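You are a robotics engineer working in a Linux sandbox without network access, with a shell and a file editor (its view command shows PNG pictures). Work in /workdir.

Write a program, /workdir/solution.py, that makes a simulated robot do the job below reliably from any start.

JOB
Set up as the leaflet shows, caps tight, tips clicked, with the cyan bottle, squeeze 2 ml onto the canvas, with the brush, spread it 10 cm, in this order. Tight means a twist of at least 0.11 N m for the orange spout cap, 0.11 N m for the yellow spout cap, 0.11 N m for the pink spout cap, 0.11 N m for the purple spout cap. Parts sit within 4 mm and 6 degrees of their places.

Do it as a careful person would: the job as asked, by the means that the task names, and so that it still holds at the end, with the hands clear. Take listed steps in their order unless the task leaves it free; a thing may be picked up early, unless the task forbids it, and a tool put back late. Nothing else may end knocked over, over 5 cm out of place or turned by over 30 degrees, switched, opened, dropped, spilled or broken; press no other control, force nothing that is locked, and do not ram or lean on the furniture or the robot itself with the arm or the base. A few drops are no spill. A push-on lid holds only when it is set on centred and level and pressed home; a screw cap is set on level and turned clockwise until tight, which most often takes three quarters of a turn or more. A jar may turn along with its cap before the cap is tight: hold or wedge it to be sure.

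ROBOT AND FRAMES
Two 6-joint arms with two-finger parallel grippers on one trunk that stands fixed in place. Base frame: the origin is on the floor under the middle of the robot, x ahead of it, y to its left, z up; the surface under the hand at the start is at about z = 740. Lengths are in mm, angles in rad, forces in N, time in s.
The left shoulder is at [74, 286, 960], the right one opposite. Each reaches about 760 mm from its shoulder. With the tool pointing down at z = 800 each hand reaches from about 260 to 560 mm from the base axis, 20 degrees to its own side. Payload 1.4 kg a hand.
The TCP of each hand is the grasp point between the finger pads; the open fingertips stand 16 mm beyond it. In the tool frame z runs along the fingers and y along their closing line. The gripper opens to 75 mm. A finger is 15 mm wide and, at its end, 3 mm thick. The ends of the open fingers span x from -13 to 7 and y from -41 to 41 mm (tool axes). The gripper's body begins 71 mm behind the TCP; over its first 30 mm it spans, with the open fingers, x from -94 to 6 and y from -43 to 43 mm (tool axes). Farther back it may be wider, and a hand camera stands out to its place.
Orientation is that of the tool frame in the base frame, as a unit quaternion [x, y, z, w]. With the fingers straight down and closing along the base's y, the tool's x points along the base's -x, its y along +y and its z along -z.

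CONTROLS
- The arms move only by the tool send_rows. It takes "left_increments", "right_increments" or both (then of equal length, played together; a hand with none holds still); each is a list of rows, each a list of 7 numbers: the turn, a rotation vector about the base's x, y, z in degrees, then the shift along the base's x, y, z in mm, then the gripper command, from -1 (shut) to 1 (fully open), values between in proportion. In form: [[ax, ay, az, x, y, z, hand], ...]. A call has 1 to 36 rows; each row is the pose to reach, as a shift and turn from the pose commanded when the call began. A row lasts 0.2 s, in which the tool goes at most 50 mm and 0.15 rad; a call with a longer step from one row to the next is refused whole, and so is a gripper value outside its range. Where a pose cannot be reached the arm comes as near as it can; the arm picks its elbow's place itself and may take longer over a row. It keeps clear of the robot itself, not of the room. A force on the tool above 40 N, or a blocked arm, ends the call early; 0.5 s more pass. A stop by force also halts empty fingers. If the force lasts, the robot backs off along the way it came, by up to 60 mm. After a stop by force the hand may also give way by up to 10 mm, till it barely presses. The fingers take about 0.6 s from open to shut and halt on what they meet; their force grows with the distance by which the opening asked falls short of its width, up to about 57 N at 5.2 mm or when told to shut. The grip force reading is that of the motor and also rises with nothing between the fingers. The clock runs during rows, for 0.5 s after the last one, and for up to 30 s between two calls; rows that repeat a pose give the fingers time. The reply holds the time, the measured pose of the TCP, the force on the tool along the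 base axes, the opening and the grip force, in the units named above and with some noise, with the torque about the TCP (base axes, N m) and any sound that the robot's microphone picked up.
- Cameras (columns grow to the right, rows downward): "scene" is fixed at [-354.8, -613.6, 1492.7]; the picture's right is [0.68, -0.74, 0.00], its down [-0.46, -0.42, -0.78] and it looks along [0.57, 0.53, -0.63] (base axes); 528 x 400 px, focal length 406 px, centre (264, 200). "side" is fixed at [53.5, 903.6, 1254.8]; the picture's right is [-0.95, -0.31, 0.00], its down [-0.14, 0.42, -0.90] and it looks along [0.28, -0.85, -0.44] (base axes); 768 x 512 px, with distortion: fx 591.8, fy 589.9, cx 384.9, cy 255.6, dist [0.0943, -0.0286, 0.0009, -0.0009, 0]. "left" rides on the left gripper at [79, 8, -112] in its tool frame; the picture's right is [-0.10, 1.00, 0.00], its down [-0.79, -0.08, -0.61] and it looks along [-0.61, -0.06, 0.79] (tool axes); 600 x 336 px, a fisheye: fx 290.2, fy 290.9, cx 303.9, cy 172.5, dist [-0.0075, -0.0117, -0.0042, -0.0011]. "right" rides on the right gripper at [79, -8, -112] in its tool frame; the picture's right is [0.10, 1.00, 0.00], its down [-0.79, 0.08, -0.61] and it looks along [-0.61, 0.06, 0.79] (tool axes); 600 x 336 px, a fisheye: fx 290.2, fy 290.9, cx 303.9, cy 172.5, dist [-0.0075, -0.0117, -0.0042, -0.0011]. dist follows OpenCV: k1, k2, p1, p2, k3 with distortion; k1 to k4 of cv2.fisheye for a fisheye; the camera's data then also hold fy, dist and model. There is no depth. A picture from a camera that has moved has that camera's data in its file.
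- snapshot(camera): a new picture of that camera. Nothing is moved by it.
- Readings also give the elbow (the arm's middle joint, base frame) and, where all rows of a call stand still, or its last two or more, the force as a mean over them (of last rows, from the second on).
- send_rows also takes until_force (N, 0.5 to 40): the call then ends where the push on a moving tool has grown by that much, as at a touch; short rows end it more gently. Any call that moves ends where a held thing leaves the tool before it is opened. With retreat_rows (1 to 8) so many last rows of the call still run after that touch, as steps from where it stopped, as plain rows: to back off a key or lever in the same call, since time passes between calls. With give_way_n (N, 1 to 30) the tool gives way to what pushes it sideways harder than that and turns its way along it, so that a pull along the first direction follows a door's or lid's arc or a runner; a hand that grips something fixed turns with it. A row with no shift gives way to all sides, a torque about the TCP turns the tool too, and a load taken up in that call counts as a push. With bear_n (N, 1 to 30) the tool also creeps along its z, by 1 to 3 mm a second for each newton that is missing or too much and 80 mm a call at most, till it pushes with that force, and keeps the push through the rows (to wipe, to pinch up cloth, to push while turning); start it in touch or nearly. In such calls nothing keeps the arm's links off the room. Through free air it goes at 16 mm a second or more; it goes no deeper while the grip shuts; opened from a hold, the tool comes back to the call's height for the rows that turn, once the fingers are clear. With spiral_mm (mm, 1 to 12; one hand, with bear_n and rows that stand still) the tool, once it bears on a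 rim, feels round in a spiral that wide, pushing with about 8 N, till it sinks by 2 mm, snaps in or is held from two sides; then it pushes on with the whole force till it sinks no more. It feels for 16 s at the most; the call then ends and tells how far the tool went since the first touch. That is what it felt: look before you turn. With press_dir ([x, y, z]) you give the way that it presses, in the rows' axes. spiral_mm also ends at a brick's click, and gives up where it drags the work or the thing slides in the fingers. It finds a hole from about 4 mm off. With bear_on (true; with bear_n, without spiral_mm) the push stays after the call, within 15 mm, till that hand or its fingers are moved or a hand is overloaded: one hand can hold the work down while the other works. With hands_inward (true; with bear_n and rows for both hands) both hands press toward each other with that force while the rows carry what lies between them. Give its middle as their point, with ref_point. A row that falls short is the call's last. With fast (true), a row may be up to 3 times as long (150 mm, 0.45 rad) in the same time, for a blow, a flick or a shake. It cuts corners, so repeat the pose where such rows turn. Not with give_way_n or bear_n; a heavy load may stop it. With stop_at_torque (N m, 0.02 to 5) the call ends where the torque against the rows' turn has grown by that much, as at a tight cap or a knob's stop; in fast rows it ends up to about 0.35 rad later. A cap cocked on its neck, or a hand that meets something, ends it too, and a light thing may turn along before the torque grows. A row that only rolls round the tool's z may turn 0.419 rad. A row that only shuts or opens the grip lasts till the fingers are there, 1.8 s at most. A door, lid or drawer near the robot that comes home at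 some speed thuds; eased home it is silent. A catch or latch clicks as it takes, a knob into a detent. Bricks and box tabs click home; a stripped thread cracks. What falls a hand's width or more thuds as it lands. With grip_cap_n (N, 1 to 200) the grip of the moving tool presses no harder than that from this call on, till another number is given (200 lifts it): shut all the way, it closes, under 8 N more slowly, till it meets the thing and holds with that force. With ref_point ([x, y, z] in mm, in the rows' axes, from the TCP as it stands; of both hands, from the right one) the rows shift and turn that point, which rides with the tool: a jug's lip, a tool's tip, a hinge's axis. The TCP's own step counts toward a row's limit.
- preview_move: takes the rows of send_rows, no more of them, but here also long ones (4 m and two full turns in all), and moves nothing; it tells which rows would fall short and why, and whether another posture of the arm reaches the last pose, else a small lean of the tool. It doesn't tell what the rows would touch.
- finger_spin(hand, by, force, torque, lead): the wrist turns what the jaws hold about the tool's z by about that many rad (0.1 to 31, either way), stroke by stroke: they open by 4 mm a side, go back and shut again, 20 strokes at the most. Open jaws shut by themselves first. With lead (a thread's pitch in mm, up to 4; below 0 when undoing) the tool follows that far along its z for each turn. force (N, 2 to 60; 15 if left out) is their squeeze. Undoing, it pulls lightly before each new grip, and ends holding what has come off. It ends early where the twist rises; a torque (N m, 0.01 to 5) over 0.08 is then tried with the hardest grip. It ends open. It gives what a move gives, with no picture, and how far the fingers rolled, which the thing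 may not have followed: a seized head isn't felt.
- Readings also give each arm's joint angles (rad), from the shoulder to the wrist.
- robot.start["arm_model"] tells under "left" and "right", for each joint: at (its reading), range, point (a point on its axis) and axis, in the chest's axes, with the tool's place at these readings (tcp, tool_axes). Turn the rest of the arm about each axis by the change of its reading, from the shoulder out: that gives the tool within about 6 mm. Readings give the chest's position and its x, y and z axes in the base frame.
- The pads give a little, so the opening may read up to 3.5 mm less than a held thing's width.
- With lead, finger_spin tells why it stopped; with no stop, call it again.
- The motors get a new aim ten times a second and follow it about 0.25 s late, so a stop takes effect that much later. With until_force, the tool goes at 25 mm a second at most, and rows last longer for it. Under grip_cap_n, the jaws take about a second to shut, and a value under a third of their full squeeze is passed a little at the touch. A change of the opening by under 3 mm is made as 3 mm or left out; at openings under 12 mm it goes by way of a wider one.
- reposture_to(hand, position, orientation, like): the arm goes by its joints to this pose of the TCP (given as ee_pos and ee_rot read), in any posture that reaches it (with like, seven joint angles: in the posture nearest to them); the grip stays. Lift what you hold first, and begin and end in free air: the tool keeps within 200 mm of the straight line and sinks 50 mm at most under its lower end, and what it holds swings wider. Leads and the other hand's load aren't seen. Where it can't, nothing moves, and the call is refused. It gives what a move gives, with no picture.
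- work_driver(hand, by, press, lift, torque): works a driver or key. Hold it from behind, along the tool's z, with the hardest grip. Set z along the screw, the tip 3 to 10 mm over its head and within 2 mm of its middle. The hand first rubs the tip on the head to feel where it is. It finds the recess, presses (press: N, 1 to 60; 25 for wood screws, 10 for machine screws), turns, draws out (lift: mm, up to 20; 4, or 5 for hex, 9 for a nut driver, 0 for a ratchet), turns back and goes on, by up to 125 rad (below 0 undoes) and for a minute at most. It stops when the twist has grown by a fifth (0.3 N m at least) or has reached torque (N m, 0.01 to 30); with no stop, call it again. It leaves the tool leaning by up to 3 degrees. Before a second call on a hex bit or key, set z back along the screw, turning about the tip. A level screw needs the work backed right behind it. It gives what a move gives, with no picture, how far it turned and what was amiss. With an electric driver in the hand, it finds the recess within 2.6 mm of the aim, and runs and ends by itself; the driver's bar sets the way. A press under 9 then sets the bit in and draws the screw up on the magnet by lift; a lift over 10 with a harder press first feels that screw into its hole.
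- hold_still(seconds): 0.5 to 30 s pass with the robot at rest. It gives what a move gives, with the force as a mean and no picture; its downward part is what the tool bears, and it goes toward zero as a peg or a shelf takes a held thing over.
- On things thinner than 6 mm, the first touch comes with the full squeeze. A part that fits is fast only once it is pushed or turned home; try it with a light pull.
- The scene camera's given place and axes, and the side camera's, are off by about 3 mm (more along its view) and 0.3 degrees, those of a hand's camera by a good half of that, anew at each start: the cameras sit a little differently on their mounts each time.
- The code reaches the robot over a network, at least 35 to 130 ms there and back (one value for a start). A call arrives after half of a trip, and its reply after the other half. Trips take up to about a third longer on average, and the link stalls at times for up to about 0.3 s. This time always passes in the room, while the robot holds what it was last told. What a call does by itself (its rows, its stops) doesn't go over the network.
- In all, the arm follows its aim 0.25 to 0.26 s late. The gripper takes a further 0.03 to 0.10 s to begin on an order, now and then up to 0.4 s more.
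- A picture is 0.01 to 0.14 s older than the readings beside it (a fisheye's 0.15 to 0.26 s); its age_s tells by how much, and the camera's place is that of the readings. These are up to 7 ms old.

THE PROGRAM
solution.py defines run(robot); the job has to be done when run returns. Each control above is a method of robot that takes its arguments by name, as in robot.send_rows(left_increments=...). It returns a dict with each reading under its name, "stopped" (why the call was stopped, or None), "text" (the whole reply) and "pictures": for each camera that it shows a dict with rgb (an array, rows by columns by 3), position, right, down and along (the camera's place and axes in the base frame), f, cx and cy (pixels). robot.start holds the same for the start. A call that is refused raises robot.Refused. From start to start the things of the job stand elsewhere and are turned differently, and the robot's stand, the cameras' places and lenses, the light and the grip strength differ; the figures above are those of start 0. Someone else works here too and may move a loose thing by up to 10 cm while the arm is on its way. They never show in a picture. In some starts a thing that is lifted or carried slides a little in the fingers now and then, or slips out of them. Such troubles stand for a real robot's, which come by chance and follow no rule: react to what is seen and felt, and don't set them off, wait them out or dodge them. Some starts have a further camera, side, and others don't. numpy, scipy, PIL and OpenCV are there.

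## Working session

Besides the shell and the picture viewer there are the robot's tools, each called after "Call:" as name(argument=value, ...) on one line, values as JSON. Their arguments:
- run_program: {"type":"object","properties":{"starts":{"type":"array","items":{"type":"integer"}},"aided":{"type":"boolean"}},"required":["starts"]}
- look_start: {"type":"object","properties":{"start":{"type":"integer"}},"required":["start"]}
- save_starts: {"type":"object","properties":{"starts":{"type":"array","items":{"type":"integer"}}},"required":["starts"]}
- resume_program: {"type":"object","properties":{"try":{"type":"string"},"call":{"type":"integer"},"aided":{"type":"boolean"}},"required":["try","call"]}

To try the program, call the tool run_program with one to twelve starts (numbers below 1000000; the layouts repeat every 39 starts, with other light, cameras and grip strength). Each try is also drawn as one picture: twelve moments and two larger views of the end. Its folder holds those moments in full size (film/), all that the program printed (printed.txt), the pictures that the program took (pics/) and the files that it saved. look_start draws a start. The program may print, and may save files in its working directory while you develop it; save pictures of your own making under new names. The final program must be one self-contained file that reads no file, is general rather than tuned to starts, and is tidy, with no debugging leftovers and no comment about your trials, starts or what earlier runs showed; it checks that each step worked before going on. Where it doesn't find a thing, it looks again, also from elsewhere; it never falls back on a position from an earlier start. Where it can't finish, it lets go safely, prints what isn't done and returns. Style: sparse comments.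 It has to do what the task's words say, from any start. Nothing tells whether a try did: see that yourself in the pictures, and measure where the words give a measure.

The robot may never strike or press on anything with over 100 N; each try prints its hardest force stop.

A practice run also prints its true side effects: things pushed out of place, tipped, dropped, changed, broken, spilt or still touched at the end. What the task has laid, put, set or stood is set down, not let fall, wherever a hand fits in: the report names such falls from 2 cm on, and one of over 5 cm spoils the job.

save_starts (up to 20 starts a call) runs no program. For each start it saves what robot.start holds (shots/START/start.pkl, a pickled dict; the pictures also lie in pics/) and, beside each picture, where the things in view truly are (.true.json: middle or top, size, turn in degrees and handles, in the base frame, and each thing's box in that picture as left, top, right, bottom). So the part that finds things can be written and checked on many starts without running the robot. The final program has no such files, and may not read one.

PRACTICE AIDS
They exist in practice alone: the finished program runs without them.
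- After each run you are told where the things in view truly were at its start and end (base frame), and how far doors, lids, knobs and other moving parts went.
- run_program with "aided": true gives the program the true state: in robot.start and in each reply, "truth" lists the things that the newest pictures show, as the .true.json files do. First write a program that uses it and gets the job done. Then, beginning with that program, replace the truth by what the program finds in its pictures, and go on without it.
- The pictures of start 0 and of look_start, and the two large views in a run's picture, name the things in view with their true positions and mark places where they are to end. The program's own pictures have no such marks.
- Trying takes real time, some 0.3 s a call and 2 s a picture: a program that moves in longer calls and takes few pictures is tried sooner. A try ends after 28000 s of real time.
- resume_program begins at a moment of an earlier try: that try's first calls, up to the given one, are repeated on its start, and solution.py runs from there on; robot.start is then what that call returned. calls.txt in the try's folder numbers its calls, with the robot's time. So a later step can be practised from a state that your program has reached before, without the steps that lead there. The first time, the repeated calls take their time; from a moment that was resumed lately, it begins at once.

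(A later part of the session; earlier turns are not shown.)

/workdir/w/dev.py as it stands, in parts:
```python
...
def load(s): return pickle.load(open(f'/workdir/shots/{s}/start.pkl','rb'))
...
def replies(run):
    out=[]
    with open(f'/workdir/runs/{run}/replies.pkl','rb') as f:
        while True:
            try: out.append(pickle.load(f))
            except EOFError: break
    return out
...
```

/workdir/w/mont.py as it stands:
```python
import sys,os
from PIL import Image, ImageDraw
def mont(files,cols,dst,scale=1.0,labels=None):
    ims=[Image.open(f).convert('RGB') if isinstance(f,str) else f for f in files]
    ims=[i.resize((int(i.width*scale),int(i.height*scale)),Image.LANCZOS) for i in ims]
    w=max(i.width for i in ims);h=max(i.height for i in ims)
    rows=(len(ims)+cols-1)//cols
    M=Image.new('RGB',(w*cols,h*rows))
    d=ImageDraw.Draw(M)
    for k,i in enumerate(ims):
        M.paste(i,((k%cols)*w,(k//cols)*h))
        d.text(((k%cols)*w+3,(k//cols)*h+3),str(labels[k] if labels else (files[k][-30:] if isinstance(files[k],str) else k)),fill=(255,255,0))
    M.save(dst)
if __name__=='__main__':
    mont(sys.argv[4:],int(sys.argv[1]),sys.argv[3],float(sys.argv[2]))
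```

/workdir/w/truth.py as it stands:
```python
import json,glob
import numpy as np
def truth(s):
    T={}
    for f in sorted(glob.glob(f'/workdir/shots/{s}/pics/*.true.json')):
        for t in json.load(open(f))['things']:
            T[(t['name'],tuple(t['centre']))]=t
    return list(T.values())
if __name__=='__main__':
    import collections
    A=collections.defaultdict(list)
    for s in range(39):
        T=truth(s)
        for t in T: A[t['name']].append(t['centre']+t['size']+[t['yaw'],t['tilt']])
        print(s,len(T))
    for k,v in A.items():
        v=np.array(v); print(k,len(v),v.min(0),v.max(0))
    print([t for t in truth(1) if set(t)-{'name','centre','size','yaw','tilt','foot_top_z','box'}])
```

```bash
cd /workdir/w; cat devhooks.py y4.py build.py ed.py mock.py t20.py t41.py
```

```text
import pickle, time, os
from PIL import Image, ImageDraw
np.set_printoptions(precision=2, suppress=True, linewidth=200)


class Dev:
    def __init__(self):
        self.log, self.n, self.calls, self.t, self.sends = None, 0, 0, 0, []
        self.quiet = False
    def note(self, *a):
        if self.log is None:
            self.log = open("log.txt", "w")
        print(f"[{self.calls} t{self.t:.0f} c{time.process_time():.0f}]", *[f"{x:.2f}" if isinstance(x, (float, np.floating)) else x for x in a], file=self.log, flush=True)
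    def sent(self, arm, reply, options):
        self.t = reply["t"]
        s = arm.side
        self.note("  sent", s[0], "lag", ((arm.aim - arm.q) * 1000).round(), "miss", difference(arm.target, arm.pose)[:3].round(1), "gap", arm.gap, "gf", reply[s + "_grip_force"],
                  "F", reply.get(s + "_mean force", reply[s + "_ft_force"]), "T", reply[s + "_wrist_torque"], options or "", reply["stopped"] or "")
        extra = [l for l in reply["text"].split("\n") if not l.startswith(("t:", "left_", "right_", "chest ", "left joints", "right joints")) and l.strip()]
        if extra and extra != [reply["stopped"]]:
            self.note("  TEXT", extra)
    def viewed(self, world, view):
        self.n += 1
        view.n, self.world = self.n, world
        self.note("view", self.n, view.arm.side, "placed" if view.placed else "-", "tray", world.calibration.x[-3:] * (1, 1, 57.3))
    def draw(self, world, view, tag="", things=None, scale=1.5):
        im = Image.fromarray(view.rgb).resize((int(view.rgb.shape[1] * scale), int(view.rgb.shape[0] * scale)), Image.BICUBIC)
        d = ImageDraw.Draw(im)
        for t in things or world.things:
            if t.local is None or norm(t.pose[:3, 3] - view.eye) > 700: continue
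            for paint, pts, n, dep in outline(view, t, t.pose, world.standing() if things else ()):
                for x, y in (view.project(apply(t.pose, pts)) + 0.5) * scale - 0.5: d.point((x, y), fill=(255, 0, 0) if t.lost else (0, 255, 0))
        P = apply(world.tray.pose, TRAY_POINTS)
        for x, y in (view.project(P)[view.sees(P)] + 0.5) * scale - 0.5: d.point((x, y), fill=(255, 255, 0))
        im = im.rotate(180) if view.fisheye else im
        ImageDraw.Draw(im).text((5, 20), f"{view.n} {tag}", fill=(255, 255, 0))
        os.makedirs("v", exist_ok=True); im.save(f"v/{view.n:03d}.jpg", quality=88)
    def surveyed(self, world, views):
        for v in views: self.draw(world, v, "survey")
        for t in world.things: self.note(t.name, None if t.lost else (t.pose[:3, 3], heading(t.pose) / DEG))
        for side in FEET: self.note(side, world.calibration.part(side) / Calibration.UNITS)
    def save(self, world, name):
        pickle.dump(dict(state=freeze(world), calls=self.calls, n=self.n), open(f"state_{name}.pkl", "wb"))
        self.note("SAVED", name, "call", self.calls)


def freeze(obj):
    import io
    class P(pickle.Pickler):
        def persistent_id(self, o):
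            if isinstance(o, Counting): return "robot"
            if isinstance(o, type) and globals().get(o.__name__) is o and o.__module__ == __name__: return "class " + o.__name__
    b = io.BytesIO(); P(b).dump(obj); return b.getvalue()


def thaw(path, robot=None):
    import io
    D = pickle.load(open(path, "rb"))
    class U(pickle.Unpickler):
        def persistent_load(self, pid): return robot if pid == "robot" else globals()[pid[6:]]
    DEV.calls, DEV.n = D["calls"], D["n"]
    return U(io.BytesIO(D["state"])).load()


class Counting:
    """Counts the calls and keeps the replies for a replay."""
    def __init__(self, robot):
        self.robot, self.start, self.Refused = robot, robot.start, robot.Refused
        self.file = open("replies.pkl", "wb")
        self.keep(robot.start, "start", {})
    def keep(self, reply, name, kw):
        slim = dict(reply); DEV.last_truth = reply.get("truth") or getattr(DEV, "last_truth", [])
        if name != "start":
            slim["pictures"] = {c: dict(p, rgb=cv2.imencode(".png", p["rgb"])[1]) for c, p in (reply.get("pictures") or {}).items()}
        pickle.dump((name, kw, slim), self.file); self.file.flush()
    def __getattr__(self, name):
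        if name.startswith("__"): raise AttributeError(name)
        def call(**kw):
            reply = getattr(self.robot, name)(**kw)
            DEV.calls += 1
            self.keep(reply, name, kw)
            return reply
        return call


DEV = Dev()
D6 = (1, 1, 1, 57.3, 57.3, 57.3)


def dev_truth(world, *things, camera=None):
    if "truth" not in world.robot.start: return
    T = world.robot.snapshot(camera=camera or "scene").get("truth") or []
    if isinstance(T, dict): T = T.get("things", T)
    for t in T:
        if any(x.name.split()[0] in t["name"] for x in things):
            DEV.note("   TRUTH", t["name"], t["centre"], t.get("yaw"), t.get("tilt"))
DEV.truth = dev_truth
def start_number():
    return int(os.getcwd().rsplit("start", 1)[1].split("_")[0])


def dev_both(world, arm, tag, things=None):
    things = things or [arm.held]
    for a in (world.other(arm), arm):
        p = world.robot.snapshot(camera=a.side)["pictures"][a.side]
        DEV.n += 1
        im = Image.fromarray(np.asarray(p["rgb"])[..., :3]).resize((900, 504), Image.BICUBIC).rotate(180)
        ImageDraw.Draw(im).text((5, 20), f"{DEV.n} {tag}", fill=(255, 255, 0)); os.makedirs("v", exist_ok=True); im.save(f"v/{DEV.n:03d}.jpg", quality=90)
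DEV.both = dev_both
def dev_patch(view, pixels, patch):
    im = view.sample(np.ascontiguousarray(view.rgb), pixels).copy()
    marked = im.copy(); marked[patch & ~ndimage.binary_erosion(patch)] = (255, 255, 0)
    os.makedirs("v", exist_ok=True)
    Image.fromarray(np.vstack([marked[::-1, ::-1]])).save(f"v/p{view.n:03d}.png"); DEV.draw(DEV.world, view, "paint", [DEV.world.cyan])
DEV.patch = dev_patch
def dev_true(thing):
    T = getattr(DEV, "last_truth", [])
    if isinstance(T, dict): T = T.get("things", T)
    word = {"riser": "stool", "cup": "small"}.get(thing.kind, thing.kind)
    T = [t for t in T if word in t["name"] and (thing.paint not in COLOURS or thing.paint in t["name"])]
    if not T: return ""
    t = min(T, key=lambda t: norm(np.array(t["centre"]) - thing.pose[:3, 3]))
    return f"| TRUE {t['centre']} yaw {t.get('yaw')} tilt {t.get('tilt')}"
DEV.true = dev_true
DEV.trials = DEV.grip_test = lambda *a: None
DEV.pulse = lambda w, arm, squeeze, volume: w.pulse(arm, squeeze)
def run_keys(arm, tool, keys, side=1, load=0.0):
    keys = np.array(keys, float); row = np.arange(int(keys[-1, 0]) + 1)
    height, x, y, cant = (np.interp(row, keys[:, 0], c) for c in keys.T[1:])
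    arm.wiggle(arm.motors(tool(height, x, y * side, cant * side * CANT)), np.interp(row, (0, len(row) - 4, len(row)), (1.2, 1.3, 0.4)))


STRATEGIES = {
    "plain": [(0, 10, 0, 0, 0), (8, 2, 0, 0, 0), (11, 0, 0, 0, 0)],
    "short": [(0, 9, -2.5, -2.5, 1), (5, 1, -2.5, -2.5, 1), (11, 0, 2.5, 4, 1), (15, -1, 0, 0.5, 0.6), (19, -2, 0, 0, 0)],
    "long": [(0, 9, -2.5, -2.5, 1), (5, 1, -2.5, -2.5, 1), (10, 0, 3, 4.5, 1), (14, -0.5, -2.5, 4.5, 1), (17, -0.5, 2.5, 4.5, 1),
             (21, -1, 2.5, -2, 0.8), (24, -1, 0.5, 1, 0.3), (28, -2, 0, 0, 0)],
    "steep": [(0, 9, -3, -3, 1.5), (5, 1.5, -3, -3, 1.5), (11, 1, 2.5, 4, 1.5), (15, -0.5, 1, 2.5, 0.8), (18, -1, -1.5, 2, 0.7), (21, -1, 0.5, -1.5, 0.6), (25, -2, 0, 0, 0)]}


def riser_trials(w, arm, site, tool, watched):
    if arm.held.kind != "riser": return
    rng = np.random.default_rng(DEV.calls)
    for name in list(STRATEGIES) * 2:
        keys = STRATEGIES[name]
        if joint_room(arm.motors(tool(10, cant=keys[0][4] * CANT))) < 0: continue
        bx, by = rng.uniform(-1.2, 1.2, 2)
        moved = lambda h, x=0., y=0., cant=0.: tool(h, x + bx, y + by, cant)
        w.line_up(arm, site, watched, lambda: moved(10, *keys[0][2:4], keys[0][4] * CANT), 2.5)
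        run_keys(arm, moved, keys)
        miss = difference(arm.pose, tool(0))[:3]
        DEV.note("TRIAL", name, int(miss[2] < 2.5), "tilt", 180 - lean(tool(0)) / DEG, "bias", np.array([bx, by]), miss, "tray", w.calibration.x[-3:] * (1, 1, 57.3), DEV.true(arm.held))
        arm.glide(tool(13))


def grip_test(w, arm):
    arm.glide(shift(0, 0, -RISE - 2) @ arm.target, force=(0, 0, 0))
    gap, keep = arm.gap, arm.held_gap
    jog = np.outer((1, -1, 1, -1, 1, -1, 1, 0), (0, 0, 0, 0, 0.006, 0))
    DEV.hold = None
    for d in (2.0, 1.6, 1.3, 1.0, 0.8, 0.6, 0.4, 0.2, 0.0, -0.2):
        arm.send(np.c_[arm.aim + jog, np.r_[0, 0, np.full(6, gap - d)]], grip_cap_n=11)
        DEV.note("HOLD", d, arm.squeeze, arm.gap)
        if 4 < arm.squeeze < 7.5 and DEV.hold is None: DEV.hold = gap - d
        if arm.squeeze < 3: break
    arm.grip(0, 2); DEV.note("HOLD after", arm.squeeze, DEV.hold)
    arm.glide(shift(0, 0, RISE + 2) @ arm.target, force=(0, 0, 1))


def short_pulse(w, arm, squeeze, volume):
    if DEV.hold is None: return w.pulse(arm, squeeze)
    DEV.pulses = getattr(DEV, "pulses", 0) + 1
    rows = (1, 2, 1, 3, 2, 2, 2, 2, 2, 2, 2, 2, 2)[DEV.pulses - 1]
    jog = np.outer((1, -1, 1, -1, 1, 0), (0, 0, 0, 0, 0.006, 0))
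    arm.send(np.c_[arm.aim + jog, np.r_[np.zeros(rows), np.full(6 - rows, DEV.hold)]], grip_cap_n=squeeze)
    DEV.note("PULSE", rows)
    arm.grip(0, 2)


def run(robot):
    w = Painter(Counting(robot)); w.survey(); DEV.save(w, "survey")
    n = start_number()
    if n in (23, 2, 5, 10, 35, 27):
        DEV.trials = riser_trials
    if n in (0, 6, 36):
        DEV.grip_test, DEV.pulse = grip_test, short_pulse
    for k in range(4 if n not in (23, 2, 5, 10, 35, 27) else 3): w.insist(w.place_riser, k)
    DEV.save(w, "risers")
    if n not in (23, 2, 5, 10, 35, 27):
        w.insist(w.place_canvas); DEV.save(w, "canvas")
        w.insist(w.squeeze_paint); DEV.save(w, "paint")
        if n != 15: w.insist(w.spread_paint)
    for arm in w.arms:
        w.travel(arm, PARKED[arm.side])
    DEV.save(w, "end")
import sys,glob,re
src=''.join(open(f).read() for f in sorted(glob.glob('/workdir/w/src/*.py')))
if len(sys.argv)>1 and sys.argv[1]=='final':
    src=''.join(l for l in src.splitlines(True) if not l.rstrip().endswith('# dev'))
else:
    src+=open('/workdir/w/devhooks.py').read()+''.join('\n\n'+open(f).read() for f in sys.argv[1:])
compile(src,'solution.py','exec')
open('/workdir/solution.py','w').write(src); print(len(src.splitlines()),'lines')
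def edit(p,*pairs):
    p='/workdir/w/src/'+p if '/' not in p else p
    s=open(p).read()
    for pair in pairs:
        if len(pair)==2:
            a,b=pair; assert a in s,(p,a); s=s.replace(a,b)
        else:
            a,e,b=pair; i=s.index(a); j=s.index(e,i) if e else len(s); s=s[:i]+b+s[j:]
    open(p,'w').write(s)
import sys
extra=sys.argv[1:]
from dev import *
import full
class Mock:
    class Refused(Exception): pass
    def __init__(self,start):
        self.start=start; self.t=0; self.w=None; self.n=0
        self.pose={s:rigid(start[s+'_ee_pos'],Rotation.from_quat(start[s+'_ee_rot']).as_matrix()) for s in FEET}; self.gap={s:75. for s in FEET}
    def reply(self):
        r=dict(t=self.t,stopped=None,text='heard: snap',pictures={})
        for a in self.w.arms:
            s=a.side; P=FEET[s]@links(a.goal)[-1]
            r.update({s+'_ee_pos':P[:3,3],s+'_ee_rot':Rotation.from_matrix(P[:3,:3]).as_quat(),s+'_finger_gap':self.gap[s],s+'_grip_force':0,s+'_ft_force':[0,0,0],s+'_wrist_torque':[0,0,0]})
        return r
    def send_rows(self,**kw):
        for a in self.w.arms:
            rows=kw.get(a.side+'_increments')
            if rows:
                R=np.array(rows); assert len(R)<=36 and np.abs(R[:,6]).max()<=1 and np.isfinite(R).all()
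                P=nudged(np.eye(4),np.vstack([np.zeros(6),np.c_[R[:,3:6],R[:,:3]*DEG]])); d=difference(P[1:],P[:-1])
                assert norm(d[:,:3]).max()<=50 and norm(d[:,3:]).max()<=0.15,(norm(d[:,:3]).max(),norm(d[:,3:]).max())
                self.t+=0.2*len(R)+0.65; g=(R[-1,6]+1)*37.5
                near=[t for t in self.w.things if t.local is not None and t.distance(a.pose[None,:3,3]+8*a.pose[:3,2])[0]<4]
                if near: g=max(g,GRIPS[min(near,key=lambda t:t.distance(a.pose[None,:3,3]+8*a.pose[:3,2])[0]).kind][0]-1)
                self.gap[a.side]=g
        return self.reply()
    def hold_still(self,seconds): self.t+=seconds; return self.reply()
    def snapshot(self,camera):
        r=self.reply(); p=dict(self.start['pictures'][camera]); self.n+=1
        if camera in FEET:
            a=self.w.arms[camera=='right']; C=FEET[camera]@links(a.q)[-1]@MOUNTS[camera]
            p.update(position=C[:3,3],right=C[:3,0],down=C[:3,1],along=C[:3,2])
        p['rgb']=np.full_like(p['rgb'],128); r['pictures']={camera:p}; return r
def mock_world(state,s,cls=None):
    os.makedirs('/tmp/mock',exist_ok=True); m=Mock(load(s)); w=thaw(state,m); w.__class__=cls or Painter; m.w=w; os.chdir('/tmp/mock')
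    c=w.calibration
    if len(c.x)==57:
        n=Calibration(); keep=np.r_[0:21,24:30,30:51,54:63]; n.x[[21,22,23,51,52,53]]=0; n.x[keep]=c.x; n.covariance[np.ix_(keep,keep)]=c.covariance; c.x,c.covariance=n.x,n.covariance
    w.deepest=getattr(w,'deepest',155)
    for t in w.things:
        n=Thing(t.name,t.kind,t.paint); keep={k:getattr(t,k) for k in('carrier','local','doubt','lost')}; t.__dict__.update(n.__dict__); t.__dict__.update(keep)
    for a in w.arms: a.held_gap=0; a.squeeze=0
    DEV.both=DEV.torque=DEV.patch=lambda *a:None
    full.World.place_view=lambda self,v:False; full.likeness=lambda *a:(0.9,50); DEV.draw=lambda *a,**k:None; DEV.save=lambda *a:None
    return w,m
from mock import *
run=sys.argv[1]; s=int(run.split('start')[1])
w,m=mock_world(f'/workdir/runs/{run}/state_survey.pkl',s%39)
def ch(arm,cap): return cap.local[2,3]
w.cap_height=ch
full.paint_patch=lambda view,surface,halves,place,hiders: (lambda c:c[norm(c[:,:2])<14]+np.r_[place[:2],0])(grid(np.arange(-15,15,.5),np.arange(-15,15,.5),[1]))
def timed(f,*a):
    t,c,n=m.t,time.process_time(),m.n; f(*a); print(f.__name__,a,'sim %.0f cpu %.1f pics %d'%(m.t-t,time.process_time()-c,m.n-n),flush=True)
for k in range(4): timed(w.place_riser,k)
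timed(w.place_canvas)
for f in (w.place_bottle,w.screw,w.fit_tip):
    for k in range(4): timed(f,k)
timed(w.place_cup); timed(w.squeeze_paint); timed(w.spread_paint); print(m.t,m.n,time.process_time())
from mock import *
import collections
def holds2(depths):
    edges=[(side*(63.1-d),y,90+side*90) for y in np.arange(-112,113,16) for side in (-1,) for d in depths]
    edges+=[(x,side*(126.6-d),-90*side) for x in np.arange(-48,49,8) for side in (1,-1) for d in depths]
    x,y,az,roll,dep=np.array([(x,y,a+sw,roll,min(63.1-abs(x),126.6-abs(y))) for x,y,a in edges for sw in range(-55,56,5) for roll in (90,-90)]).T
    return hand_pose(np.c_[x,y,np.full(len(x),8.6)],az*DEG,np.pi/2)@turn('z',roll*DEG),dep
seen={}
for s in range(39):
    p=tuple(true_tray(s)[:2,3].round()); seen.setdefault(p,[]).append(s)
w,m=mock_world('/workdir/runs/024_start36/state_risers.pkl',36)
w.calibration.x[:60]=np.r_[Calibration.GUESS,Calibration.GUESS]
for t in w.things:
    if t.kind not in('riser','canvas'): t.local=None
for p in sorted(seen):
    w.calibration.x[-3:]=(*p,0); w.tray.put(w.calibration.tray()); w.canvas.put(shift(p[0]+81.6,p[1]+335.1,790.)); w.fixtures=[w.tray]; w.furnish()
    arm=w.arms[0]; arm.trim=np.zeros(6); canvas=w.canvas; out=[]
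    H,dep=holds2((-2,2,8))
    body=np.vstack([HAND_BALLS,np.r_[MOUNTS[arm.side][:3,3],18]])
    ok=(canvas.distance(apply(H,body[:,:3]),np.eye(4))-body[:,3]).min(1)>10; H,dep=H[ok],dep[ok]
    ed,ec=w.least_dip(arm,w.tray.pose@shift(0,0,CANVAS_LEVEL),H); ok=np.isfinite(ed); H,dep,ed,ec=H[ok],dep[ok],ed[ok],ec[ok]
    d,c=w.least_dip(arm,canvas.pose,H)
    for D in (-2,2,8):
        tot=np.where(np.abs(dep-D)<.1,c+ec+(0.4*d+ed)/DEG,np.inf); b=tot.argmin()
        out.append('%s az%4.0f dips %2.0f/%2.0f c%4.1f'%(H[b][:2,3].round(),np.arctan2(H[b][1,2],H[b][0,2])/DEG,d[b]/DEG,ed[b]/DEG,tot[b]))
    print(p[0],p[1],len(seen[p]),' | '.join(out),flush=True)
```

```bash
cd /workdir/w; sed -i "s/if t.kind not in('riser','canvas'): t.local=None/if t.kind not in('riser','canvas'): t.local=None; t.lost=True/" t41.py; python build.py y4.py; cat dev.py | head -30; ls -la full.py; time python t41.py
```

```text
2261 lines
import sys,glob,pickle,json
sys.path.insert(0,'/workdir/w')
src=''.join(open(f).read() for f in sorted(glob.glob('/workdir/w/src/*.py')))+open('/workdir/w/devhooks.py').read()
open('/workdir/w/full.py','w').write(src)
from full import *
from truth import truth
from mont import mont
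from PIL import Image, ImageDraw
np.set_printoptions(precision=2,suppress=True,linewidth=170)
def load(s): return pickle.load(open(f'/workdir/shots/{s}/start.pkl','rb'))
def true_tray(s):
    c=[t['centre'] for t in truth(s) if t['name']=='canvas'][0]; return shift(c[0]-81.6,c[1]-335.1,0.)
FOOT=FEET
def lock(cal,h,q,drift,p,gap,white,wide):
    pose,doubt=cal.expect(h,q,drift); v=View(p,pose,doubt); v.hand=h; v.gap=gap; tray=cal.tray()
    v.clear&=1-v.silhouette(finger_hulls(gap),4,MOUNTS[h])
    if h in white: v.white=white[h]
    st=None; big=np.sqrt(doubt.diagonal()[:3].max())>3 or np.sqrt(doubt.diagonal()[3:].max())>0.7*DEG
    if big: st=nudged(pose,search(lambda x:tray_match(v,tray,nudged(pose,x),v.clear*0),doubt,count=1200 if wide else 300))
    f=fit_camera(v,tray,st,reaches=(8,5,3,2) if big else (5,3,2)); v.share=0 if f is None else f[3]; v.step=np.zeros(6)
    if v.share>0.5:
        v.step=difference(f[0],pose)*[1,1,1,57.3,57.3,57.3]
        v.pose=cal.learn(h,q,drift,*f[:3]); v.doubt=np.linalg.inv(np.linalg.inv(doubt)+f[1])
        if h not in white and v.balance(apply(cal.tray(),BARE_TABLE)): white[h]=v.white
    v.q=q; v.drift=drift
    return v
def old_views(run,s,verbose=False):
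    D=pickle.load(open(f'/workdir/runs/{run}/data.pkl','rb'))
    cal=Calibration(); white={}
    for rnd in range(2):
-rw-r--r-- 1 agent agent 116392 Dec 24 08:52 full.py
378.0 -0.0 3 [  0. 129.] az -50 dips 16/20 c28.7 | [  0. 125.] az -55 dips 24/16 c28.9 | [  8. 119.] az -50 dips 13/20 c28.2
378.0 50.0 2 [  0. 129.] az -40 dips 10/20 c29.3 | [  8. 125.] az -40 dips  7/20 c30.9 | [  8. 119.] az -45 dips 16/20 c30.2
378.0 100.0 1 [  8. 129.] az -35 dips 10/20 c30.3 | [  0. 125.] az -35 dips 10/20 c30.8 | [  8. 119.] az -35 dips  7/20 c30.4
428.0 -50.0 1 [  0. 129.] az -55 dips 10/13 c22.4 | [  0. 125.] az -55 dips 10/13 c22.0 | [  0. 119.] az -55 dips 10/13 c22.2
428.0 -0.0 2 [  8. 129.] az -50 dips 16/13 c26.4 | [ -8. 125.] az -50 dips 13/16 c25.6 | [  8. 119.] az -35 dips  0/20 c25.8
428.0 50.0 1 [  0. 129.] az -40 dips  7/16 c26.9 | [  8. 125.] az -40 dips  7/16 c27.3 | [  8. 119.] az -40 dips  7/16 c27.6
428.0 100.0 3 [  0. 129.] az -35 dips  7/16 c26.6 | [  8. 125.] az -35 dips  7/16 c26.7 | [  8. 119.] az -35 dips  7/16 c26.8
428.0 150.0 1 [-65. -48.] az  35 dips 20/16 c30.1 | [-61. -48.] az  35 dips 20/13 c30.9 | [-55.  16.] az  25 dips 24/20 c32.3
478.0 -0.0 3 [-65. -16.] az  25 dips 16/ 7 c19.0 | [-61. -16.] az  25 dips 16/ 7 c18.7 | [-55. -16.] az  15 dips 20/ 7 c18.7
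478.0 50.0 8 [-65. -32.] az  30 dips 16/10 c19.9 | [-61. -16.] az  30 dips 16/ 7 c20.0 | [-55.   0.] az  20 dips 20/ 5 c19.5
478.0 100.0 2 [-65.  48.] az  25 dips 20/ 7 c19.8 | [-61.  48.] az  25 dips 20/ 7 c19.6 | [-55.  32.] az  25 dips 20/ 5 c18.3
528.0 -50.0 1 [-65.  16.] az  15 dips 16/ 0 c10.3 | [-61.  16.] az  15 dips 16/ 0 c 9.9 | [-55. -16.] az  10 dips 16/ 0 c 9.4
528.0 -0.0 4 [-65. -32.] az  15 dips 16/ 0 c10.4 | [-61. -32.] az  15 dips 16/ 0 c10.1 | [-55. -16.] az  15 dips 16/ 0 c 9.7
528.0 50.0 3 [-65. -16.] az  20 dips 16/ 0 c11.2 | [-61.   0.] az  20 dips 16/ 0 c10.6 | [-55.   0.] az  20 dips 16/ 0 c10.0
528.0 100.0 4 [-65. -48.] az  20 dips 16/ 0 c12.0 | [-61. -16.] az  25 dips 16/ 0 c11.5 | [-55.   0.] az  25 dips 16/ 0 c12.5
real	0m31.420s
user	0m51.053s
sys	0m0.435s
```

```bash
cd /workdir/runs; grep -h "grip_cap_n" 0{1,2}*/log.txt | sed -E "s/.*gap ([0-9.]+) gf ([0-9.]+).*grip_cap_n': ([0-9.]+).*/\3 \2 \1/" | awk '$1<24 && $3>35 && $3<48' | sort -n | awk '{k=$1; a[k]=a[k]" "$2} END{for(k in a) print k": "a[k]}' | sort -n | cut -c1-400; grep -h "DOSE\|PULSE" 023*/log.txt 024*/log.txt | cut -c1-100 | head -60
```

```text
2.0:  3.40 4.60 5.00 5.10 5.20 5.30 5.30 5.40 5.40 5.40 5.40 5.40 5.40 5.50 5.50 5.50 5.50 5.50 5.60 5.70 5.70 5.70 5.70 5.80 5.80 5.80 5.80 5.80 5.80 5.80 5.80 5.90 5.90 5.90 5.90 6.00 6.00 6.00 6.00 6.00 6.10 6.10 6.10 6.10 6.20 6.20 6.30 6.40 6.40 6.40 6.60
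2:  4.70 4.70 4.80 5.20 5.30 5.30 5.40 5.50 5.50 5.50 5.70 5.80 5.90 5.90 6.00 6.40 6.50
4:  5.60 5.70
5.0:  8.00 8.20 8.40
5:  5.70 5.80 5.90 6.10 6.10 6.50 7.00
7:  5.10 5.90
8.0:  10.20 5.20 5.50 5.70 5.90 6.00
8:  5.60 5.60 8.60
9.0:  5.30 5.60 5.70 5.70 5.80
10.0:  10.20 10.30 10.30 10.30 10.30 10.30 10.30 10.50 10.50 11.10 6.10
10:  10.20 10.40 10.40 10.50
10.5:  10.20 10.60 5.40 52.10 6.00 6.10
11.0:  10.00 10.20 10.30 10.30 10.40 10.60 10.60 10.90 9.50 9.70
11:  0.00 1.00 1.10 10.00 10.00 10.20 10.20 10.30 10.30 10.70 10.70 11.20 11.50 11.60 11.70 5.60 5.80 50.90 51.20 51.30 55.70 56.20 9.70
12.0:  11.60 11.70 5.90
12:  8.40
14:  14.50 15.10
15.0:  10.10 10.20 13.70 14.70 14.80 15.50 16.10 16.10 16.50 16.90 9.40 9.90
16:  16.10
18:  15.40 15.60 15.70
22:  21.30
[142 t315 c55] DOSE 8.00 area 0.00 volume 0.00 
[145 t317 c55] DOSE 9.00 area 0.00 volume 0.00 
[148 t320 c56] DOSE 10.00 area 556.75 volume 1.97 [-11.36 -76.1    1.  ]
[151 t323 c56] DOSE 10.00 area 554.25 volume 1.96 [-11.49 -76.09   1.  ]
[154 t326 c56] DOSE 11.00 area 785.25 volume 3.03 [-13.9  -75.56   1.  ]
[56 t137 c44] DOSE 8.00 area 0.00 volume 0.00 
[59 t139 c44] DOSE 9.00 area 0.00 volume 0.00 
[62 t142 c44] DOSE 10.00 area 260.25 volume 0.76 [-2.84 14.61  1.  ]
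[65 t145 c44] DOSE 10.00 area 547.75 volume 1.93 [-4.99 13.9   1.  ]
[68 t148 c44] DOSE 10.00 area 738.75 volume 2.81 [-5.73 16.36  1.  ]
[74 t155 c45] DOSE 8.00 area 0.00 volume 0.00 
[77 t158 c45] DOSE 9.00 area 0.00 volume 0.00 
[80 t161 c45] DOSE 10.00 area 405.00 volume 1.33 [-11.58  11.45   1.  ]
[83 t164 c45] DOSE 10.00 area 682.50 volume 2.55 [-11.45  12.13   1.  ]
[90 t180 c45] DOSE 8.00 area 0.00 volume 0.00 
[93 t182 c46] DOSE 9.00 area 0.00 volume 0.00 
[96 t185 c46] DOSE 10.00 area 0.00 volume 0.00 
[99 t188 c46] DOSE 11.00 area 82.00 volume 0.18 [-18.15   9.44   1.  ]
[102 t191 c46] DOSE 11.00 area 146.75 volume 0.37 [-19.16  11.23   1.  ]
[105 t194 c46] DOSE 11.00 area 224.25 volume 0.63 [-18.08  11.82   1.  ]
[108 t197 c46] DOSE 11.00 area 316.75 volume 0.98 [-17.49  12.7    1.  ]
[111 t200 c47] DOSE 11.00 area 412.75 volume 1.36 [-16.96  13.37   1.  ]
[114 t203 c47] DOSE 11.00 area 484.50 volume 1.66 [-16.37  13.88   1.  ]
[117 t205 c47] DOSE 11.00 area 532.00 volume 1.87 [-16.13  14.22   1.  ]
[120 t208 c47] DOSE 11.00 area 566.75 volume 2.02 [-15.74  14.45   1.  ]
[123 t210 c47] DOSE 11.00 area 627.50 volume 2.29 [-15.05  14.64   1.  ]
[131 t239 c49] DOSE 8.00 area 0.00 volume 0.00 
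[134 t241 c49] DOSE 9.00 area 0.00 volume 0.00 
[137 t244 c49] DOSE 10.00 area 394.75 volume 1.28 [ -3.07 -17.28   1.  ]
[140 t247 c49] DOSE 10.00 area 612.50 volume 2.22 [ -3.54 -16.98   1.  ]
[143 t249 c49] DOSE 10.00 area 842.25 volume 3.31 [ -3.54 -16.89   1.  ]
[154 t294 c52] DOSE 8.00 area 1169.75 volume 4.99 [14.77 20.82  1.  ]
[214 t500 c68] DOSE 10.50 volume 0.00 
[219 t507 c68] DOSE 12.00 volume 1.31 [-16.25  67.37   1.  ]
[224 t514 c68] DOSE 12.00 volume 3.68 [-16.45  67.17   1.  ]
[141 t333 c55] DOSE 10.50 volume 0.00 
[146 t340 c55] DOSE 12.00 volume 1.30 [-11.89 -67.06   1.  ]
[151 t347 c55] DOSE 12.00 volume 3.45 [-12.54 -67.14   1.  ]
[169 t389 c60] DOSE 10.50 volume 1.66 [-24.34  74.64   1.  ]
[174 t396 c60] DOSE 10.50 volume 3.12 [-22.01  73.74   1.  ]
[147 t356 c57] DOSE 10.50 volume 1.84 [-20.97 -52.74   1.  ]
[152 t363 c57] DOSE 10.50 volume 1.87 [-21.04 -52.59   1.  ]
[157 t370 c57] DOSE 12.00 volume 3.62 [-18.69 -52.53   1.  ]
[214 t472 c58] PULSE 1
[217 t475 c59] DOSE 10.50 volume 10.45 [ -1.19 -82.55   1.  ]
[156 t369 c62] PULSE 1
[159 t372 c63] DOSE 10.50 volume 0.00 
[161 t376 c63] PULSE 2
[164 t378 c63] DOSE 12.00 volume 0.59 [-21.89  75.12   1.  ]
[166 t382 c63] PULSE 1
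[169 t385 c63] DOSE 12.00 volume 0.87 [-21.61  75.16   1.  ]
[171 t389 c63] PULSE 3
[174 t392 c63] DOSE 12.00 volume 1.70 [-21.51  74.34   1.  ]
[176 t396 c63] PULSE 2
[179 t399 c64] DOSE 12.00 volume 2.31 [-21.73  74.4    1.  ]
```

```bash
cd /workdir/runs; for f in 02[2-4]*/log.txt; do if grep -q DOSE $f; then echo "== $f"; grep -h "DOSE\|grip_cap_n\|blob diam" $f | awk '/DOSE/{d=1} {l[NR]=$0} END{for(i=1;i<=NR;i++) print l[i]}' | grep -B3 DOSE | sed -E "s/sent . lag.*gap ([0-9.]+) gf ([0-9.]+).*grip_cap_n': ([0-9.]+).*/ gap \1 gf \2 cap \3/" | sed -E 's/^\[[0-9]+ (t[0-9]+) c[0-9]+\]//' | grep -v "^--" | tr '\n' ' ' | sed 's/\] /]\n/g' | cut -c1-220; fi; done
```

```text
== 023_start1/log.txt
    gap 44.90 gf 5.70 cap 2.0     gap 44.60 gf 5.50 cap 8.0     gap 44.60 gf 4.60 cap 2.0  DOSE 8.00 area 0.00 volume 0.00      gap 44.60 gf 5.60 cap 9.0     gap 44.60 gf 5.10 cap 2.0  DOSE 9.00 area 0.00 volume 0.00    
    gap 44.60 gf 6.10 cap 10.0     gap 44.60 gf 5.80 cap 2.0  DOSE 10.00 area 554.25 volume 1.96 [-11.49 -76.09   1.  ]
    gap 44.60 gf 10.90 cap 11.0     gap 44.60 gf 5.20 cap 2.0  DOSE 11.00 area 785.25 volume 3.03 [-13.9  -75.56   1.  ]
== 023_start15/log.txt
    gap 44.50 gf 5.70 cap 2     gap 44.50 gf 5.90 cap 8.0     gap 44.50 gf 5.70 cap 2.0  DOSE 8.00 area 0.00 volume 0.00      gap 44.50 gf 5.70 cap 9.0     gap 44.50 gf 5.30 cap 2.0  DOSE 9.00 area 0.00 volume 0.00      
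    gap 44.50 gf 10.30 cap 10.0     gap 44.50 gf 5.50 cap 2.0  DOSE 10.00 area 547.75 volume 1.93 [-4.99 13.9   1.  ]
    gap 44.50 gf 10.30 cap 10.0     gap 44.50 gf 5.80 cap 2.0  DOSE 10.00 area 738.75 volume 2.81 [-5.73 16.36  1.  ]
    gap 44.50 gf 5.20 cap 8.0     gap 44.50 gf 5.70 cap 2.0  DOSE 8.00 area 0.00 volume 0.00      gap 44.50 gf 5.70 cap 9.0     gap 44.50 gf 5.90 cap 2.0  DOSE 9.00 area 0.00 volume 0.00      gap 44.50 gf 10.30 cap 10.0 
    gap 44.50 gf 10.50 cap 10.0     gap 44.50 gf 5.50 cap 2.0  DOSE 10.00 area 682.50 volume 2.55 [-11.45  12.13   1.  ]
    gap 44.50 gf 6.00 cap 8.0     gap 44.50 gf 6.00 cap 2.0  DOSE 8.00 area 0.00 volume 0.00      gap 44.50 gf 5.30 cap 9.0     gap 44.50 gf 5.80 cap 2.0  DOSE 9.00 area 0.00 volume 0.00      gap 44.50 gf 10.20 cap 10.0 
    gap 44.50 gf 10.00 cap 11.0     gap 44.50 gf 5.40 cap 2.0  DOSE 11.00 area 146.75 volume 0.37 [-19.16  11.23   1.  ]
    gap 44.50 gf 10.30 cap 11.0     gap 44.50 gf 5.80 cap 2.0  DOSE 11.00 area 224.25 volume 0.63 [-18.08  11.82   1.  ]
    gap 44.50 gf 9.70 cap 11.0     gap 44.50 gf 6.10 cap 2.0  DOSE 11.00 area 316.75 volume 0.98 [-17.49  12.7    1.  ]
    gap 44.50 gf 10.30 cap 11.0     gap 44.50 gf 5.80 cap 2.0  DOSE 11.00 area 412.75 volume 1.36 [-16.96  13.37   1.  ]
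    gap 44.50 gf 9.50 cap 11.0     gap 44.50 gf 5.40 cap 2.0  DOSE 11.00 area 484.50 volume 1.66 [-16.37  13.88   1.  ]
    gap 44.50 gf 10.60 cap 11.0     gap 44.50 gf 6.20 cap 2.0  DOSE 11.00 area 532.00 volume 1.87 [-16.13  14.22   1.  ]
    gap 44.50 gf 10.20 cap 11.0     gap 44.50 gf 5.00 cap 2.0  DOSE 11.00 area 566.75 volume 2.02 [-15.74  14.45   1.  ]
    gap 44.50 gf 10.40 cap 11.0     gap 44.50 gf 5.80 cap 2.0  DOSE 11.00 area 627.50 volume 2.29 [-15.05  14.64   1.  ]
    gap 44.50 gf 5.70 cap 8.0     gap 44.50 gf 5.40 cap 2.0  DOSE 8.00 area 0.00 volume 0.00      gap 44.50 gf 5.80 cap 9.0     gap 44.50 gf 5.50 cap 2.0  DOSE 9.00 area 0.00 volume 0.00      gap 44.50 gf 10.30 cap 10.0 
    gap 44.50 gf 10.30 cap 10.0     gap 44.50 gf 5.40 cap 2.0  DOSE 10.00 area 612.50 volume 2.22 [ -3.54 -16.98   1.  ]
    gap 44.10 gf 10.50 cap 10.0     gap 44.50 gf 5.30 cap 2.0  DOSE 10.00 area 842.25 volume 3.31 [ -3.54 -16.89   1.  ]
    gap 44.10 gf 10.20 cap 8.0     gap 44.10 gf 5.50 cap 2.0  DOSE 8.00 area 1169.75 volume 4.99 [14.77 20.82  1.  ]
== 024_start0/log.txt
    gap 42.80 gf 6.50 cap 2     gap 42.80 gf 6.00 cap 10.5     gap 42.80 gf 6.30 cap 2.0  DOSE 10.50 volume 0.00      gap 42.80 gf 6.10 cap 2.0  blob diameter 20.88 21.65  blob diameter 20.88 21.65  DOSE 12.00 volume 1.3
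    gap 42.80 gf 6.10 cap 2.0  blob diameter 32.65 33.94  blob diameter 32.65 33.94  DOSE 12.00 volume 3.68 [-16.45  67.17   1.  ]
== 024_start1/log.txt
    gap 44.60 gf 5.90 cap 2.0     gap 44.60 gf 6.10 cap 10.5     gap 44.60 gf 6.00 cap 2.0  DOSE 10.50 volume 0.00      gap 44.60 gf 6.40 cap 2.0  blob diameter 20.81 22.84  blob diameter 20.81 22.84  DOSE 12.00 volume 1
    gap 44.60 gf 6.20 cap 2.0  blob diameter 31.76 33.21  blob diameter 31.76 33.21  DOSE 12.00 volume 3.45 [-12.54 -67.14   1.  ]
== 024_start15/log.txt
    gap 44.50 gf 5.60 cap 2.0  blob diameter 23.09 24.77  blob diameter 23.09 24.77  DOSE 10.50 volume 1.66 [-24.34  74.64   1.  ]
    gap 44.50 gf 6.10 cap 2.0  blob diameter 30.41 32.86  blob diameter 30.41 32.86  DOSE 10.50 volume 3.12 [-22.01  73.74   1.  ]
== 024_start3/log.txt
    gap 44.50 gf 6.40 cap 2.0  blob diameter 24.17 30.10  blob diameter 24.17 30.10  DOSE 10.50 volume 1.84 [-20.97 -52.74   1.  ]
    gap 44.50 gf 6.60 cap 2.0  blob diameter 24.35 30.37  blob diameter 24.35 30.37  DOSE 10.50 volume 1.87 [-21.04 -52.59   1.  ]
    gap 44.50 gf 6.40 cap 2.0  blob diameter 32.45 36.35  blob diameter 32.45 36.35  DOSE 12.00 volume 3.62 [-18.69 -52.53   1.  ]
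== 024_start36/log.txt
    gap 42.70 gf 5.90 cap 2  blob diameter 51.43 53.94  blob diameter 51.43 53.94  DOSE 10.50 volume 10.45 [ -1.19 -82.55   1.  ]
== 024_start6/log.txt
    gap 44.80 gf 4.70 cap 2     gap 44.80 gf 5.40 cap 10.5     gap 44.80 gf 4.80 cap 2  DOSE 10.50 volume 0.00      gap 44.80 gf 5.20 cap 2  blob diameter 14.76 15.75  blob diameter 14.76 15.75  DOSE 12.00 volume 0.59 [-
    gap 44.80 gf 5.30 cap 2  blob diameter 17.46 18.30  blob diameter 17.46 18.30  DOSE 12.00 volume 0.87 [-21.61  75.16   1.  ]
    gap 44.80 gf 5.30 cap 2  blob diameter 23.35 24.29  blob diameter 23.35 24.29  DOSE 12.00 volume 1.70 [-21.51  74.34   1.  ]
    gap 44.80 gf 5.50 cap 2  blob diameter 26.68 27.62  blob diameter 26.68 27.62  DOSE 12.00 volume 2.31 [-21.73  74.4    1.  ]
```

```bash
cd /workdir/w; cat y3.py | head -80; grep -n "DOSE\|PAINT\|squeeze\|dip" /workdir/runs/023_start15/log.txt | grep -v "sent" | cut -c1-160 | head -50
```

```text
def blob_test(w):
    cyan, arm = w.cyan, w.arms[1]
    w.locate(cyan, 2.0)
    places = apply(w.tray.pose, grid(np.arange(-170, 200, 10), np.arange(-450, -60, 10), [TABLE]))
    free = np.min([o.distance(places + (0, 0, h)) for o in w.solids() + w.room for h in (8, 50)], 0)
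    score = np.minimum(free, 60) - 0.08 * norm(places[:, :2] - (400, -200))
    chosen = []
    while len(chosen) < 12:
        chosen.append(places[score.argmax()]); score[norm(places - chosen[-1]) < 52] = -1e9
    _, arm, hold, pose, _ = w.plan_squeeze(chosen[0] + (0, 0, 20))
    w.pick(arm, cyan, hold)
    home = Site(None, cyan.former, keyed=True)
    for cap in (8, 2, 7, 2, 10, 2, 10, 4, 2):
        arm.grip(0, cap); DEV.note("CAP", cap, arm.squeeze)
        arm.send(np.tile(np.r_[arm.aim, 0], (4, 1)), grip_cap_n=cap); DEV.note("CAP after", cap, arm.squeeze)
    done = 0
    for place in chosen:
        azimuth, dip, spin = grid(np.arange(0, 360, 15), (30, 40, 50, 60), np.arange(0, 360, 15)).T * DEG
        poses = shift(*place + (0, 0, 40)) @ turn("z", azimuth) @ turn("y", np.pi / 2 + dip) @ turn("z", spin) @ NOZZLE
        tools = poses @ inverse(cyan.local)
        cost = w.rate_way(arm, tools[None], 45, (cyan,), True) + 8 * (np.pi / 2 - dip) ** 2
        if not np.isfinite(cost.min()): continue
        try:
            w.travel(arm, arm.motors(tools[cost.argmin()]))
            if not w.watch(arm, place, (), False): continue
            cells = w.dose(arm, shift(*place), (35, 35), np.zeros(3))
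        except Failed as e:
            DEV.note("TROUBLE", e); continue
        DEV.note("BLOB", place, len(cells) * CELL ** 2); done += 1
        DEV.draw(w, w.look(arm), "own", [cyan])
        if done >= 5: break
    w.set_down(arm, home)
    w.travel(arm, PARKED["right"])
    blob = Thing("blob", "tip", "teal"); blob.put(shift(*chosen[0]))
    DEV.draw(w, w.look_at(arm, blob, TABLE + 160), "blob", [blob])


def run(robot):
    w = Painter(Counting(robot)); w.survey(); DEV.save(w, "survey")
    n = start_number()
    if n == 15:
        blob_test(w)
    elif n in (1, 23):
        w.place_risers(); DEV.save(w, "risers")
        w.place_canvas(); DEV.save(w, "canvas")
        w.squeeze_paint(); DEV.save(w, "paint")
        w.spread_paint()
    else:
        k = {27: 0, 5: 0, 6: 2}[n]
        w.place_bottle(k); DEV.save(w, "bottle")
        w.fit_cap(k); DEV.save(w, "cap")
        w.fit_tip(k); DEV.save(w, "tip")
        w.place_cup()
    for arm in w.arms:
        w.travel(arm, PARKED[arm.side])
    DEV.save(w, "end")
138:[56 t137 c44] DOSE 8.00 area 0.00 volume 0.00 
143:[59 t139 c44] DOSE 9.00 area 0.00 volume 0.00 
148:[62 t142 c44] DOSE 10.00 area 260.25 volume 0.76 [-2.84 14.61  1.  ]
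153:[65 t145 c44] DOSE 10.00 area 547.75 volume 1.93 [-4.99 13.9   1.  ]
158:[68 t148 c44] DOSE 10.00 area 738.75 volume 2.81 [-5.73 16.36  1.  ]
168:[74 t155 c45] DOSE 8.00 area 0.00 volume 0.00 
173:[77 t158 c45] DOSE 9.00 area 0.00 volume 0.00 
178:[80 t161 c45] DOSE 10.00 area 405.00 volume 1.33 [-11.58  11.45   1.  ]
183:[83 t164 c45] DOSE 10.00 area 682.50 volume 2.55 [-11.45  12.13   1.  ]
194:[90 t180 c45] DOSE 8.00 area 0.00 volume 0.00 
199:[93 t182 c46] DOSE 9.00 area 0.00 volume 0.00 
204:[96 t185 c46] DOSE 10.00 area 0.00 volume 0.00 
209:[99 t188 c46] DOSE 11.00 area 82.00 volume 0.18 [-18.15   9.44   1.  ]
214:[102 t191 c46] DOSE 11.00 area 146.75 volume 0.37 [-19.16  11.23   1.  ]
219:[105 t194 c46] DOSE 11.00 area 224.25 volume 0.63 [-18.08  11.82   1.  ]
224:[108 t197 c46] DOSE 11.00 area 316.75 volume 0.98 [-17.49  12.7    1.  ]
229:[111 t200 c47] DOSE 11.00 area 412.75 volume 1.36 [-16.96  13.37   1.  ]
234:[114 t203 c47] DOSE 11.00 area 484.50 volume 1.66 [-16.37  13.88   1.  ]
239:[117 t205 c47] DOSE 11.00 area 532.00 volume 1.87 [-16.13  14.22   1.  ]
244:[120 t208 c47] DOSE 11.00 area 566.75 volume 2.02 [-15.74  14.45   1.  ]
249:[123 t210 c47] DOSE 11.00 area 627.50 volume 2.29 [-15.05  14.64   1.  ]
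262:[131 t239 c49] DOSE 8.00 area 0.00 volume 0.00 
267:[134 t241 c49] DOSE 9.00 area 0.00 volume 0.00 
272:[137 t244 c49] DOSE 10.00 area 394.75 volume 1.28 [ -3.07 -17.28   1.  ]
277:[140 t247 c49] DOSE 10.00 area 612.50 volume 2.22 [ -3.54 -16.98   1.  ]
282:[143 t249 c49] DOSE 10.00 area 842.25 volume 3.31 [ -3.54 -16.89   1.  ]
308:[154 t294 c52] DOSE 8.00 area 1169.75 volume 4.99 [14.77 20.82  1.  ]
```

```bash
cd /workdir/w; sed -n 30,80p dev.py | grep -n "def replies" -A12; cat > t42.py <<'E'
from dev import *
for run in ['023_start15','023_start1','024_start0','024_start1','024_start3','024_start15','024_start6']:
    R=[]; f=open(f'/workdir/runs/{run}/replies.pkl','rb')
    while True:
        try: R.append(pickle.load(f))
        except EOFError: break
    print(run); first=None
    for i,(name,kw,r) in enumerate(R):
        c=kw.get('grip_cap_n')
        if name=='send_rows' and c and 'right_increments' in kw and 40<r['right_finger_gap']<47:
            M=Rotation.from_quat(r['right_ee_rot']).as_matrix()
            if first is None: first=M.T@np.array([0,0,1.]); print('  grip gap',r['right_finger_gap'],'z',r['right_ee_pos'][2],'tilt %.0f'%(np.degrees(np.arccos(-M[2,2]))))
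            if 9.5<c<16 and (M@first)[2]<0 and r['right_grip_force']>8:
                print('   ',i,'cap',c,'gf',r['right_grip_force'],'dip %.0f'%np.degrees(np.arcsin(-(M@first)[2])),'closing z %.2f'%M[2,1],'dur %.2f %.2f'%(r['t']-R[i-1][2]['t'],R[i+1][2]['t']-r['t']),'rows',len(kw['right_increments']))
E
python t42.py
```

```text
47:def replies(run):
48-    out=[]
49-    with open(f'/workdir/runs/{run}/replies.pkl','rb') as f:
50-        while True:
51-            try: out.append(pickle.load(f))
023_start15
  grip gap 44.5 z 801.1 tilt 65Traceback (most recent call last):
  File "/workdir/w/t42.py", line 14, in <module>
    print('   ',i,'cap',c,'gf',r['right_grip_force'],'dip %.0f'%np.degrees(np.arcsin(-(M@first)[2])),'closing z %.2f'%M[2,1],'dur %.2f %.2f'%(r['t']-R[i-1][2]['t'],R[i+1][2]['t']-r['t']),'rows',len(kw['right_increments']))
                                                                                                                                                     ~~~~~~~~~^^^^^
KeyError: 't'
```

```bash
cd /workdir/w; sed -i "s/r\['t'\]-R\[i-1\]\[2\]\['t'\]/r['t']-R[i-1][2].get('t',0)/; s/R\[i+1\]\[2\]\['t'\]/R[i+1][2].get('t',0)/" t42.py; python t42.py
```

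```text
023_start15
  grip gap 44.5 z 801.1 tilt 65
    60 cap 10.0 gf 10.3 dip 47 closing z -0.18 dur 140.10 1.40 rows 1
    63 cap 10.0 gf 10.3 dip 47 closing z -0.17 dur 143.20 1.40 rows 1
    66 cap 10.0 gf 10.3 dip 47 closing z -0.18 dur 146.20 1.40 rows 1
    78 cap 10.0 gf 10.3 dip 48 closing z 0.16 dur 159.40 1.50 rows 1
    81 cap 10.0 gf 10.5 dip 48 closing z 0.16 dur 162.50 1.40 rows 1
    94 cap 10.0 gf 10.2 dip 28 closing z 0.74 dur 183.80 1.50 rows 1
    97 cap 11.0 gf 10.6 dip 28 closing z 0.74 dur 186.80 1.50 rows 1
    100 cap 11.0 gf 10.0 dip 28 closing z 0.74 dur 189.40 1.40 rows 1
    103 cap 11.0 gf 10.3 dip 28 closing z 0.74 dur 192.50 1.40 rows 1
    106 cap 11.0 gf 9.7 dip 28 closing z 0.74 dur 195.50 1.50 rows 1
    109 cap 11.0 gf 10.3 dip 28 closing z 0.74 dur 198.10 1.40 rows 1
    112 cap 11.0 gf 9.5 dip 28 closing z 0.74 dur 201.10 1.50 rows 1
    115 cap 11.0 gf 10.6 dip 28 closing z 0.74 dur 203.70 1.40 rows 1
    118 cap 11.0 gf 10.2 dip 28 closing z 0.74 dur 206.30 1.40 rows 1
    121 cap 11.0 gf 10.4 dip 29 closing z 0.74 dur 208.80 1.40 rows 1
    135 cap 10.0 gf 10.3 dip 50 closing z -0.11 dur 242.80 1.40 rows 1
    138 cap 10.0 gf 10.3 dip 50 closing z -0.11 dur 245.40 1.40 rows 1
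    141 cap 10.0 gf 10.5 dip 50 closing z -0.11 dur 247.90 1.40 rows 1
023_start1
  grip gap 44.9 z 803.6 tilt 67
    146 cap 10.0 gf 11.1 dip 49 closing z 0.12 dur 318.80 1.40 rows 1
    152 cap 11.0 gf 10.9 dip 49 closing z 0.11 dur 324.50 1.40 rows 1
024_start0
  grip gap 42.8 z 809.6 tilt 67
    216 cap 12.0 gf 11.6 dip 48 closing z -0.05 dur 0.80 1.40 rows 1
    221 cap 12.0 gf 11.3 dip 49 closing z -0.05 dur 1.40 1.40 rows 1
024_start1
  grip gap 44.6 z 802.8 tilt 66
    143 cap 12.0 gf 11.7 dip 50 closing z 0.28 dur 0.80 1.50 rows 1
    148 cap 12.0 gf 11.4 dip 50 closing z 0.28 dur 1.30 1.50 rows 1
024_start3
  grip gap 44.6 z 807.8 tilt 67
    144 cap 10.5 gf 10.6 dip 48 closing z -0.24 dur 1.30 1.40 rows 1
    154 cap 12.0 gf 11.2 dip 48 closing z -0.23 dur 1.30 1.40 rows 1
024_start15
  grip gap 44.5 z 798.6 tilt 65
    166 cap 10.5 gf 10.2 dip 46 closing z -0.29 dur 1.30 1.60 rows 1
    171 cap 10.5 gf 10.4 dip 46 closing z -0.29 dur 1.40 1.40 rows 1
024_start6
  grip gap 44.8 z 799.3 tilt 57
```

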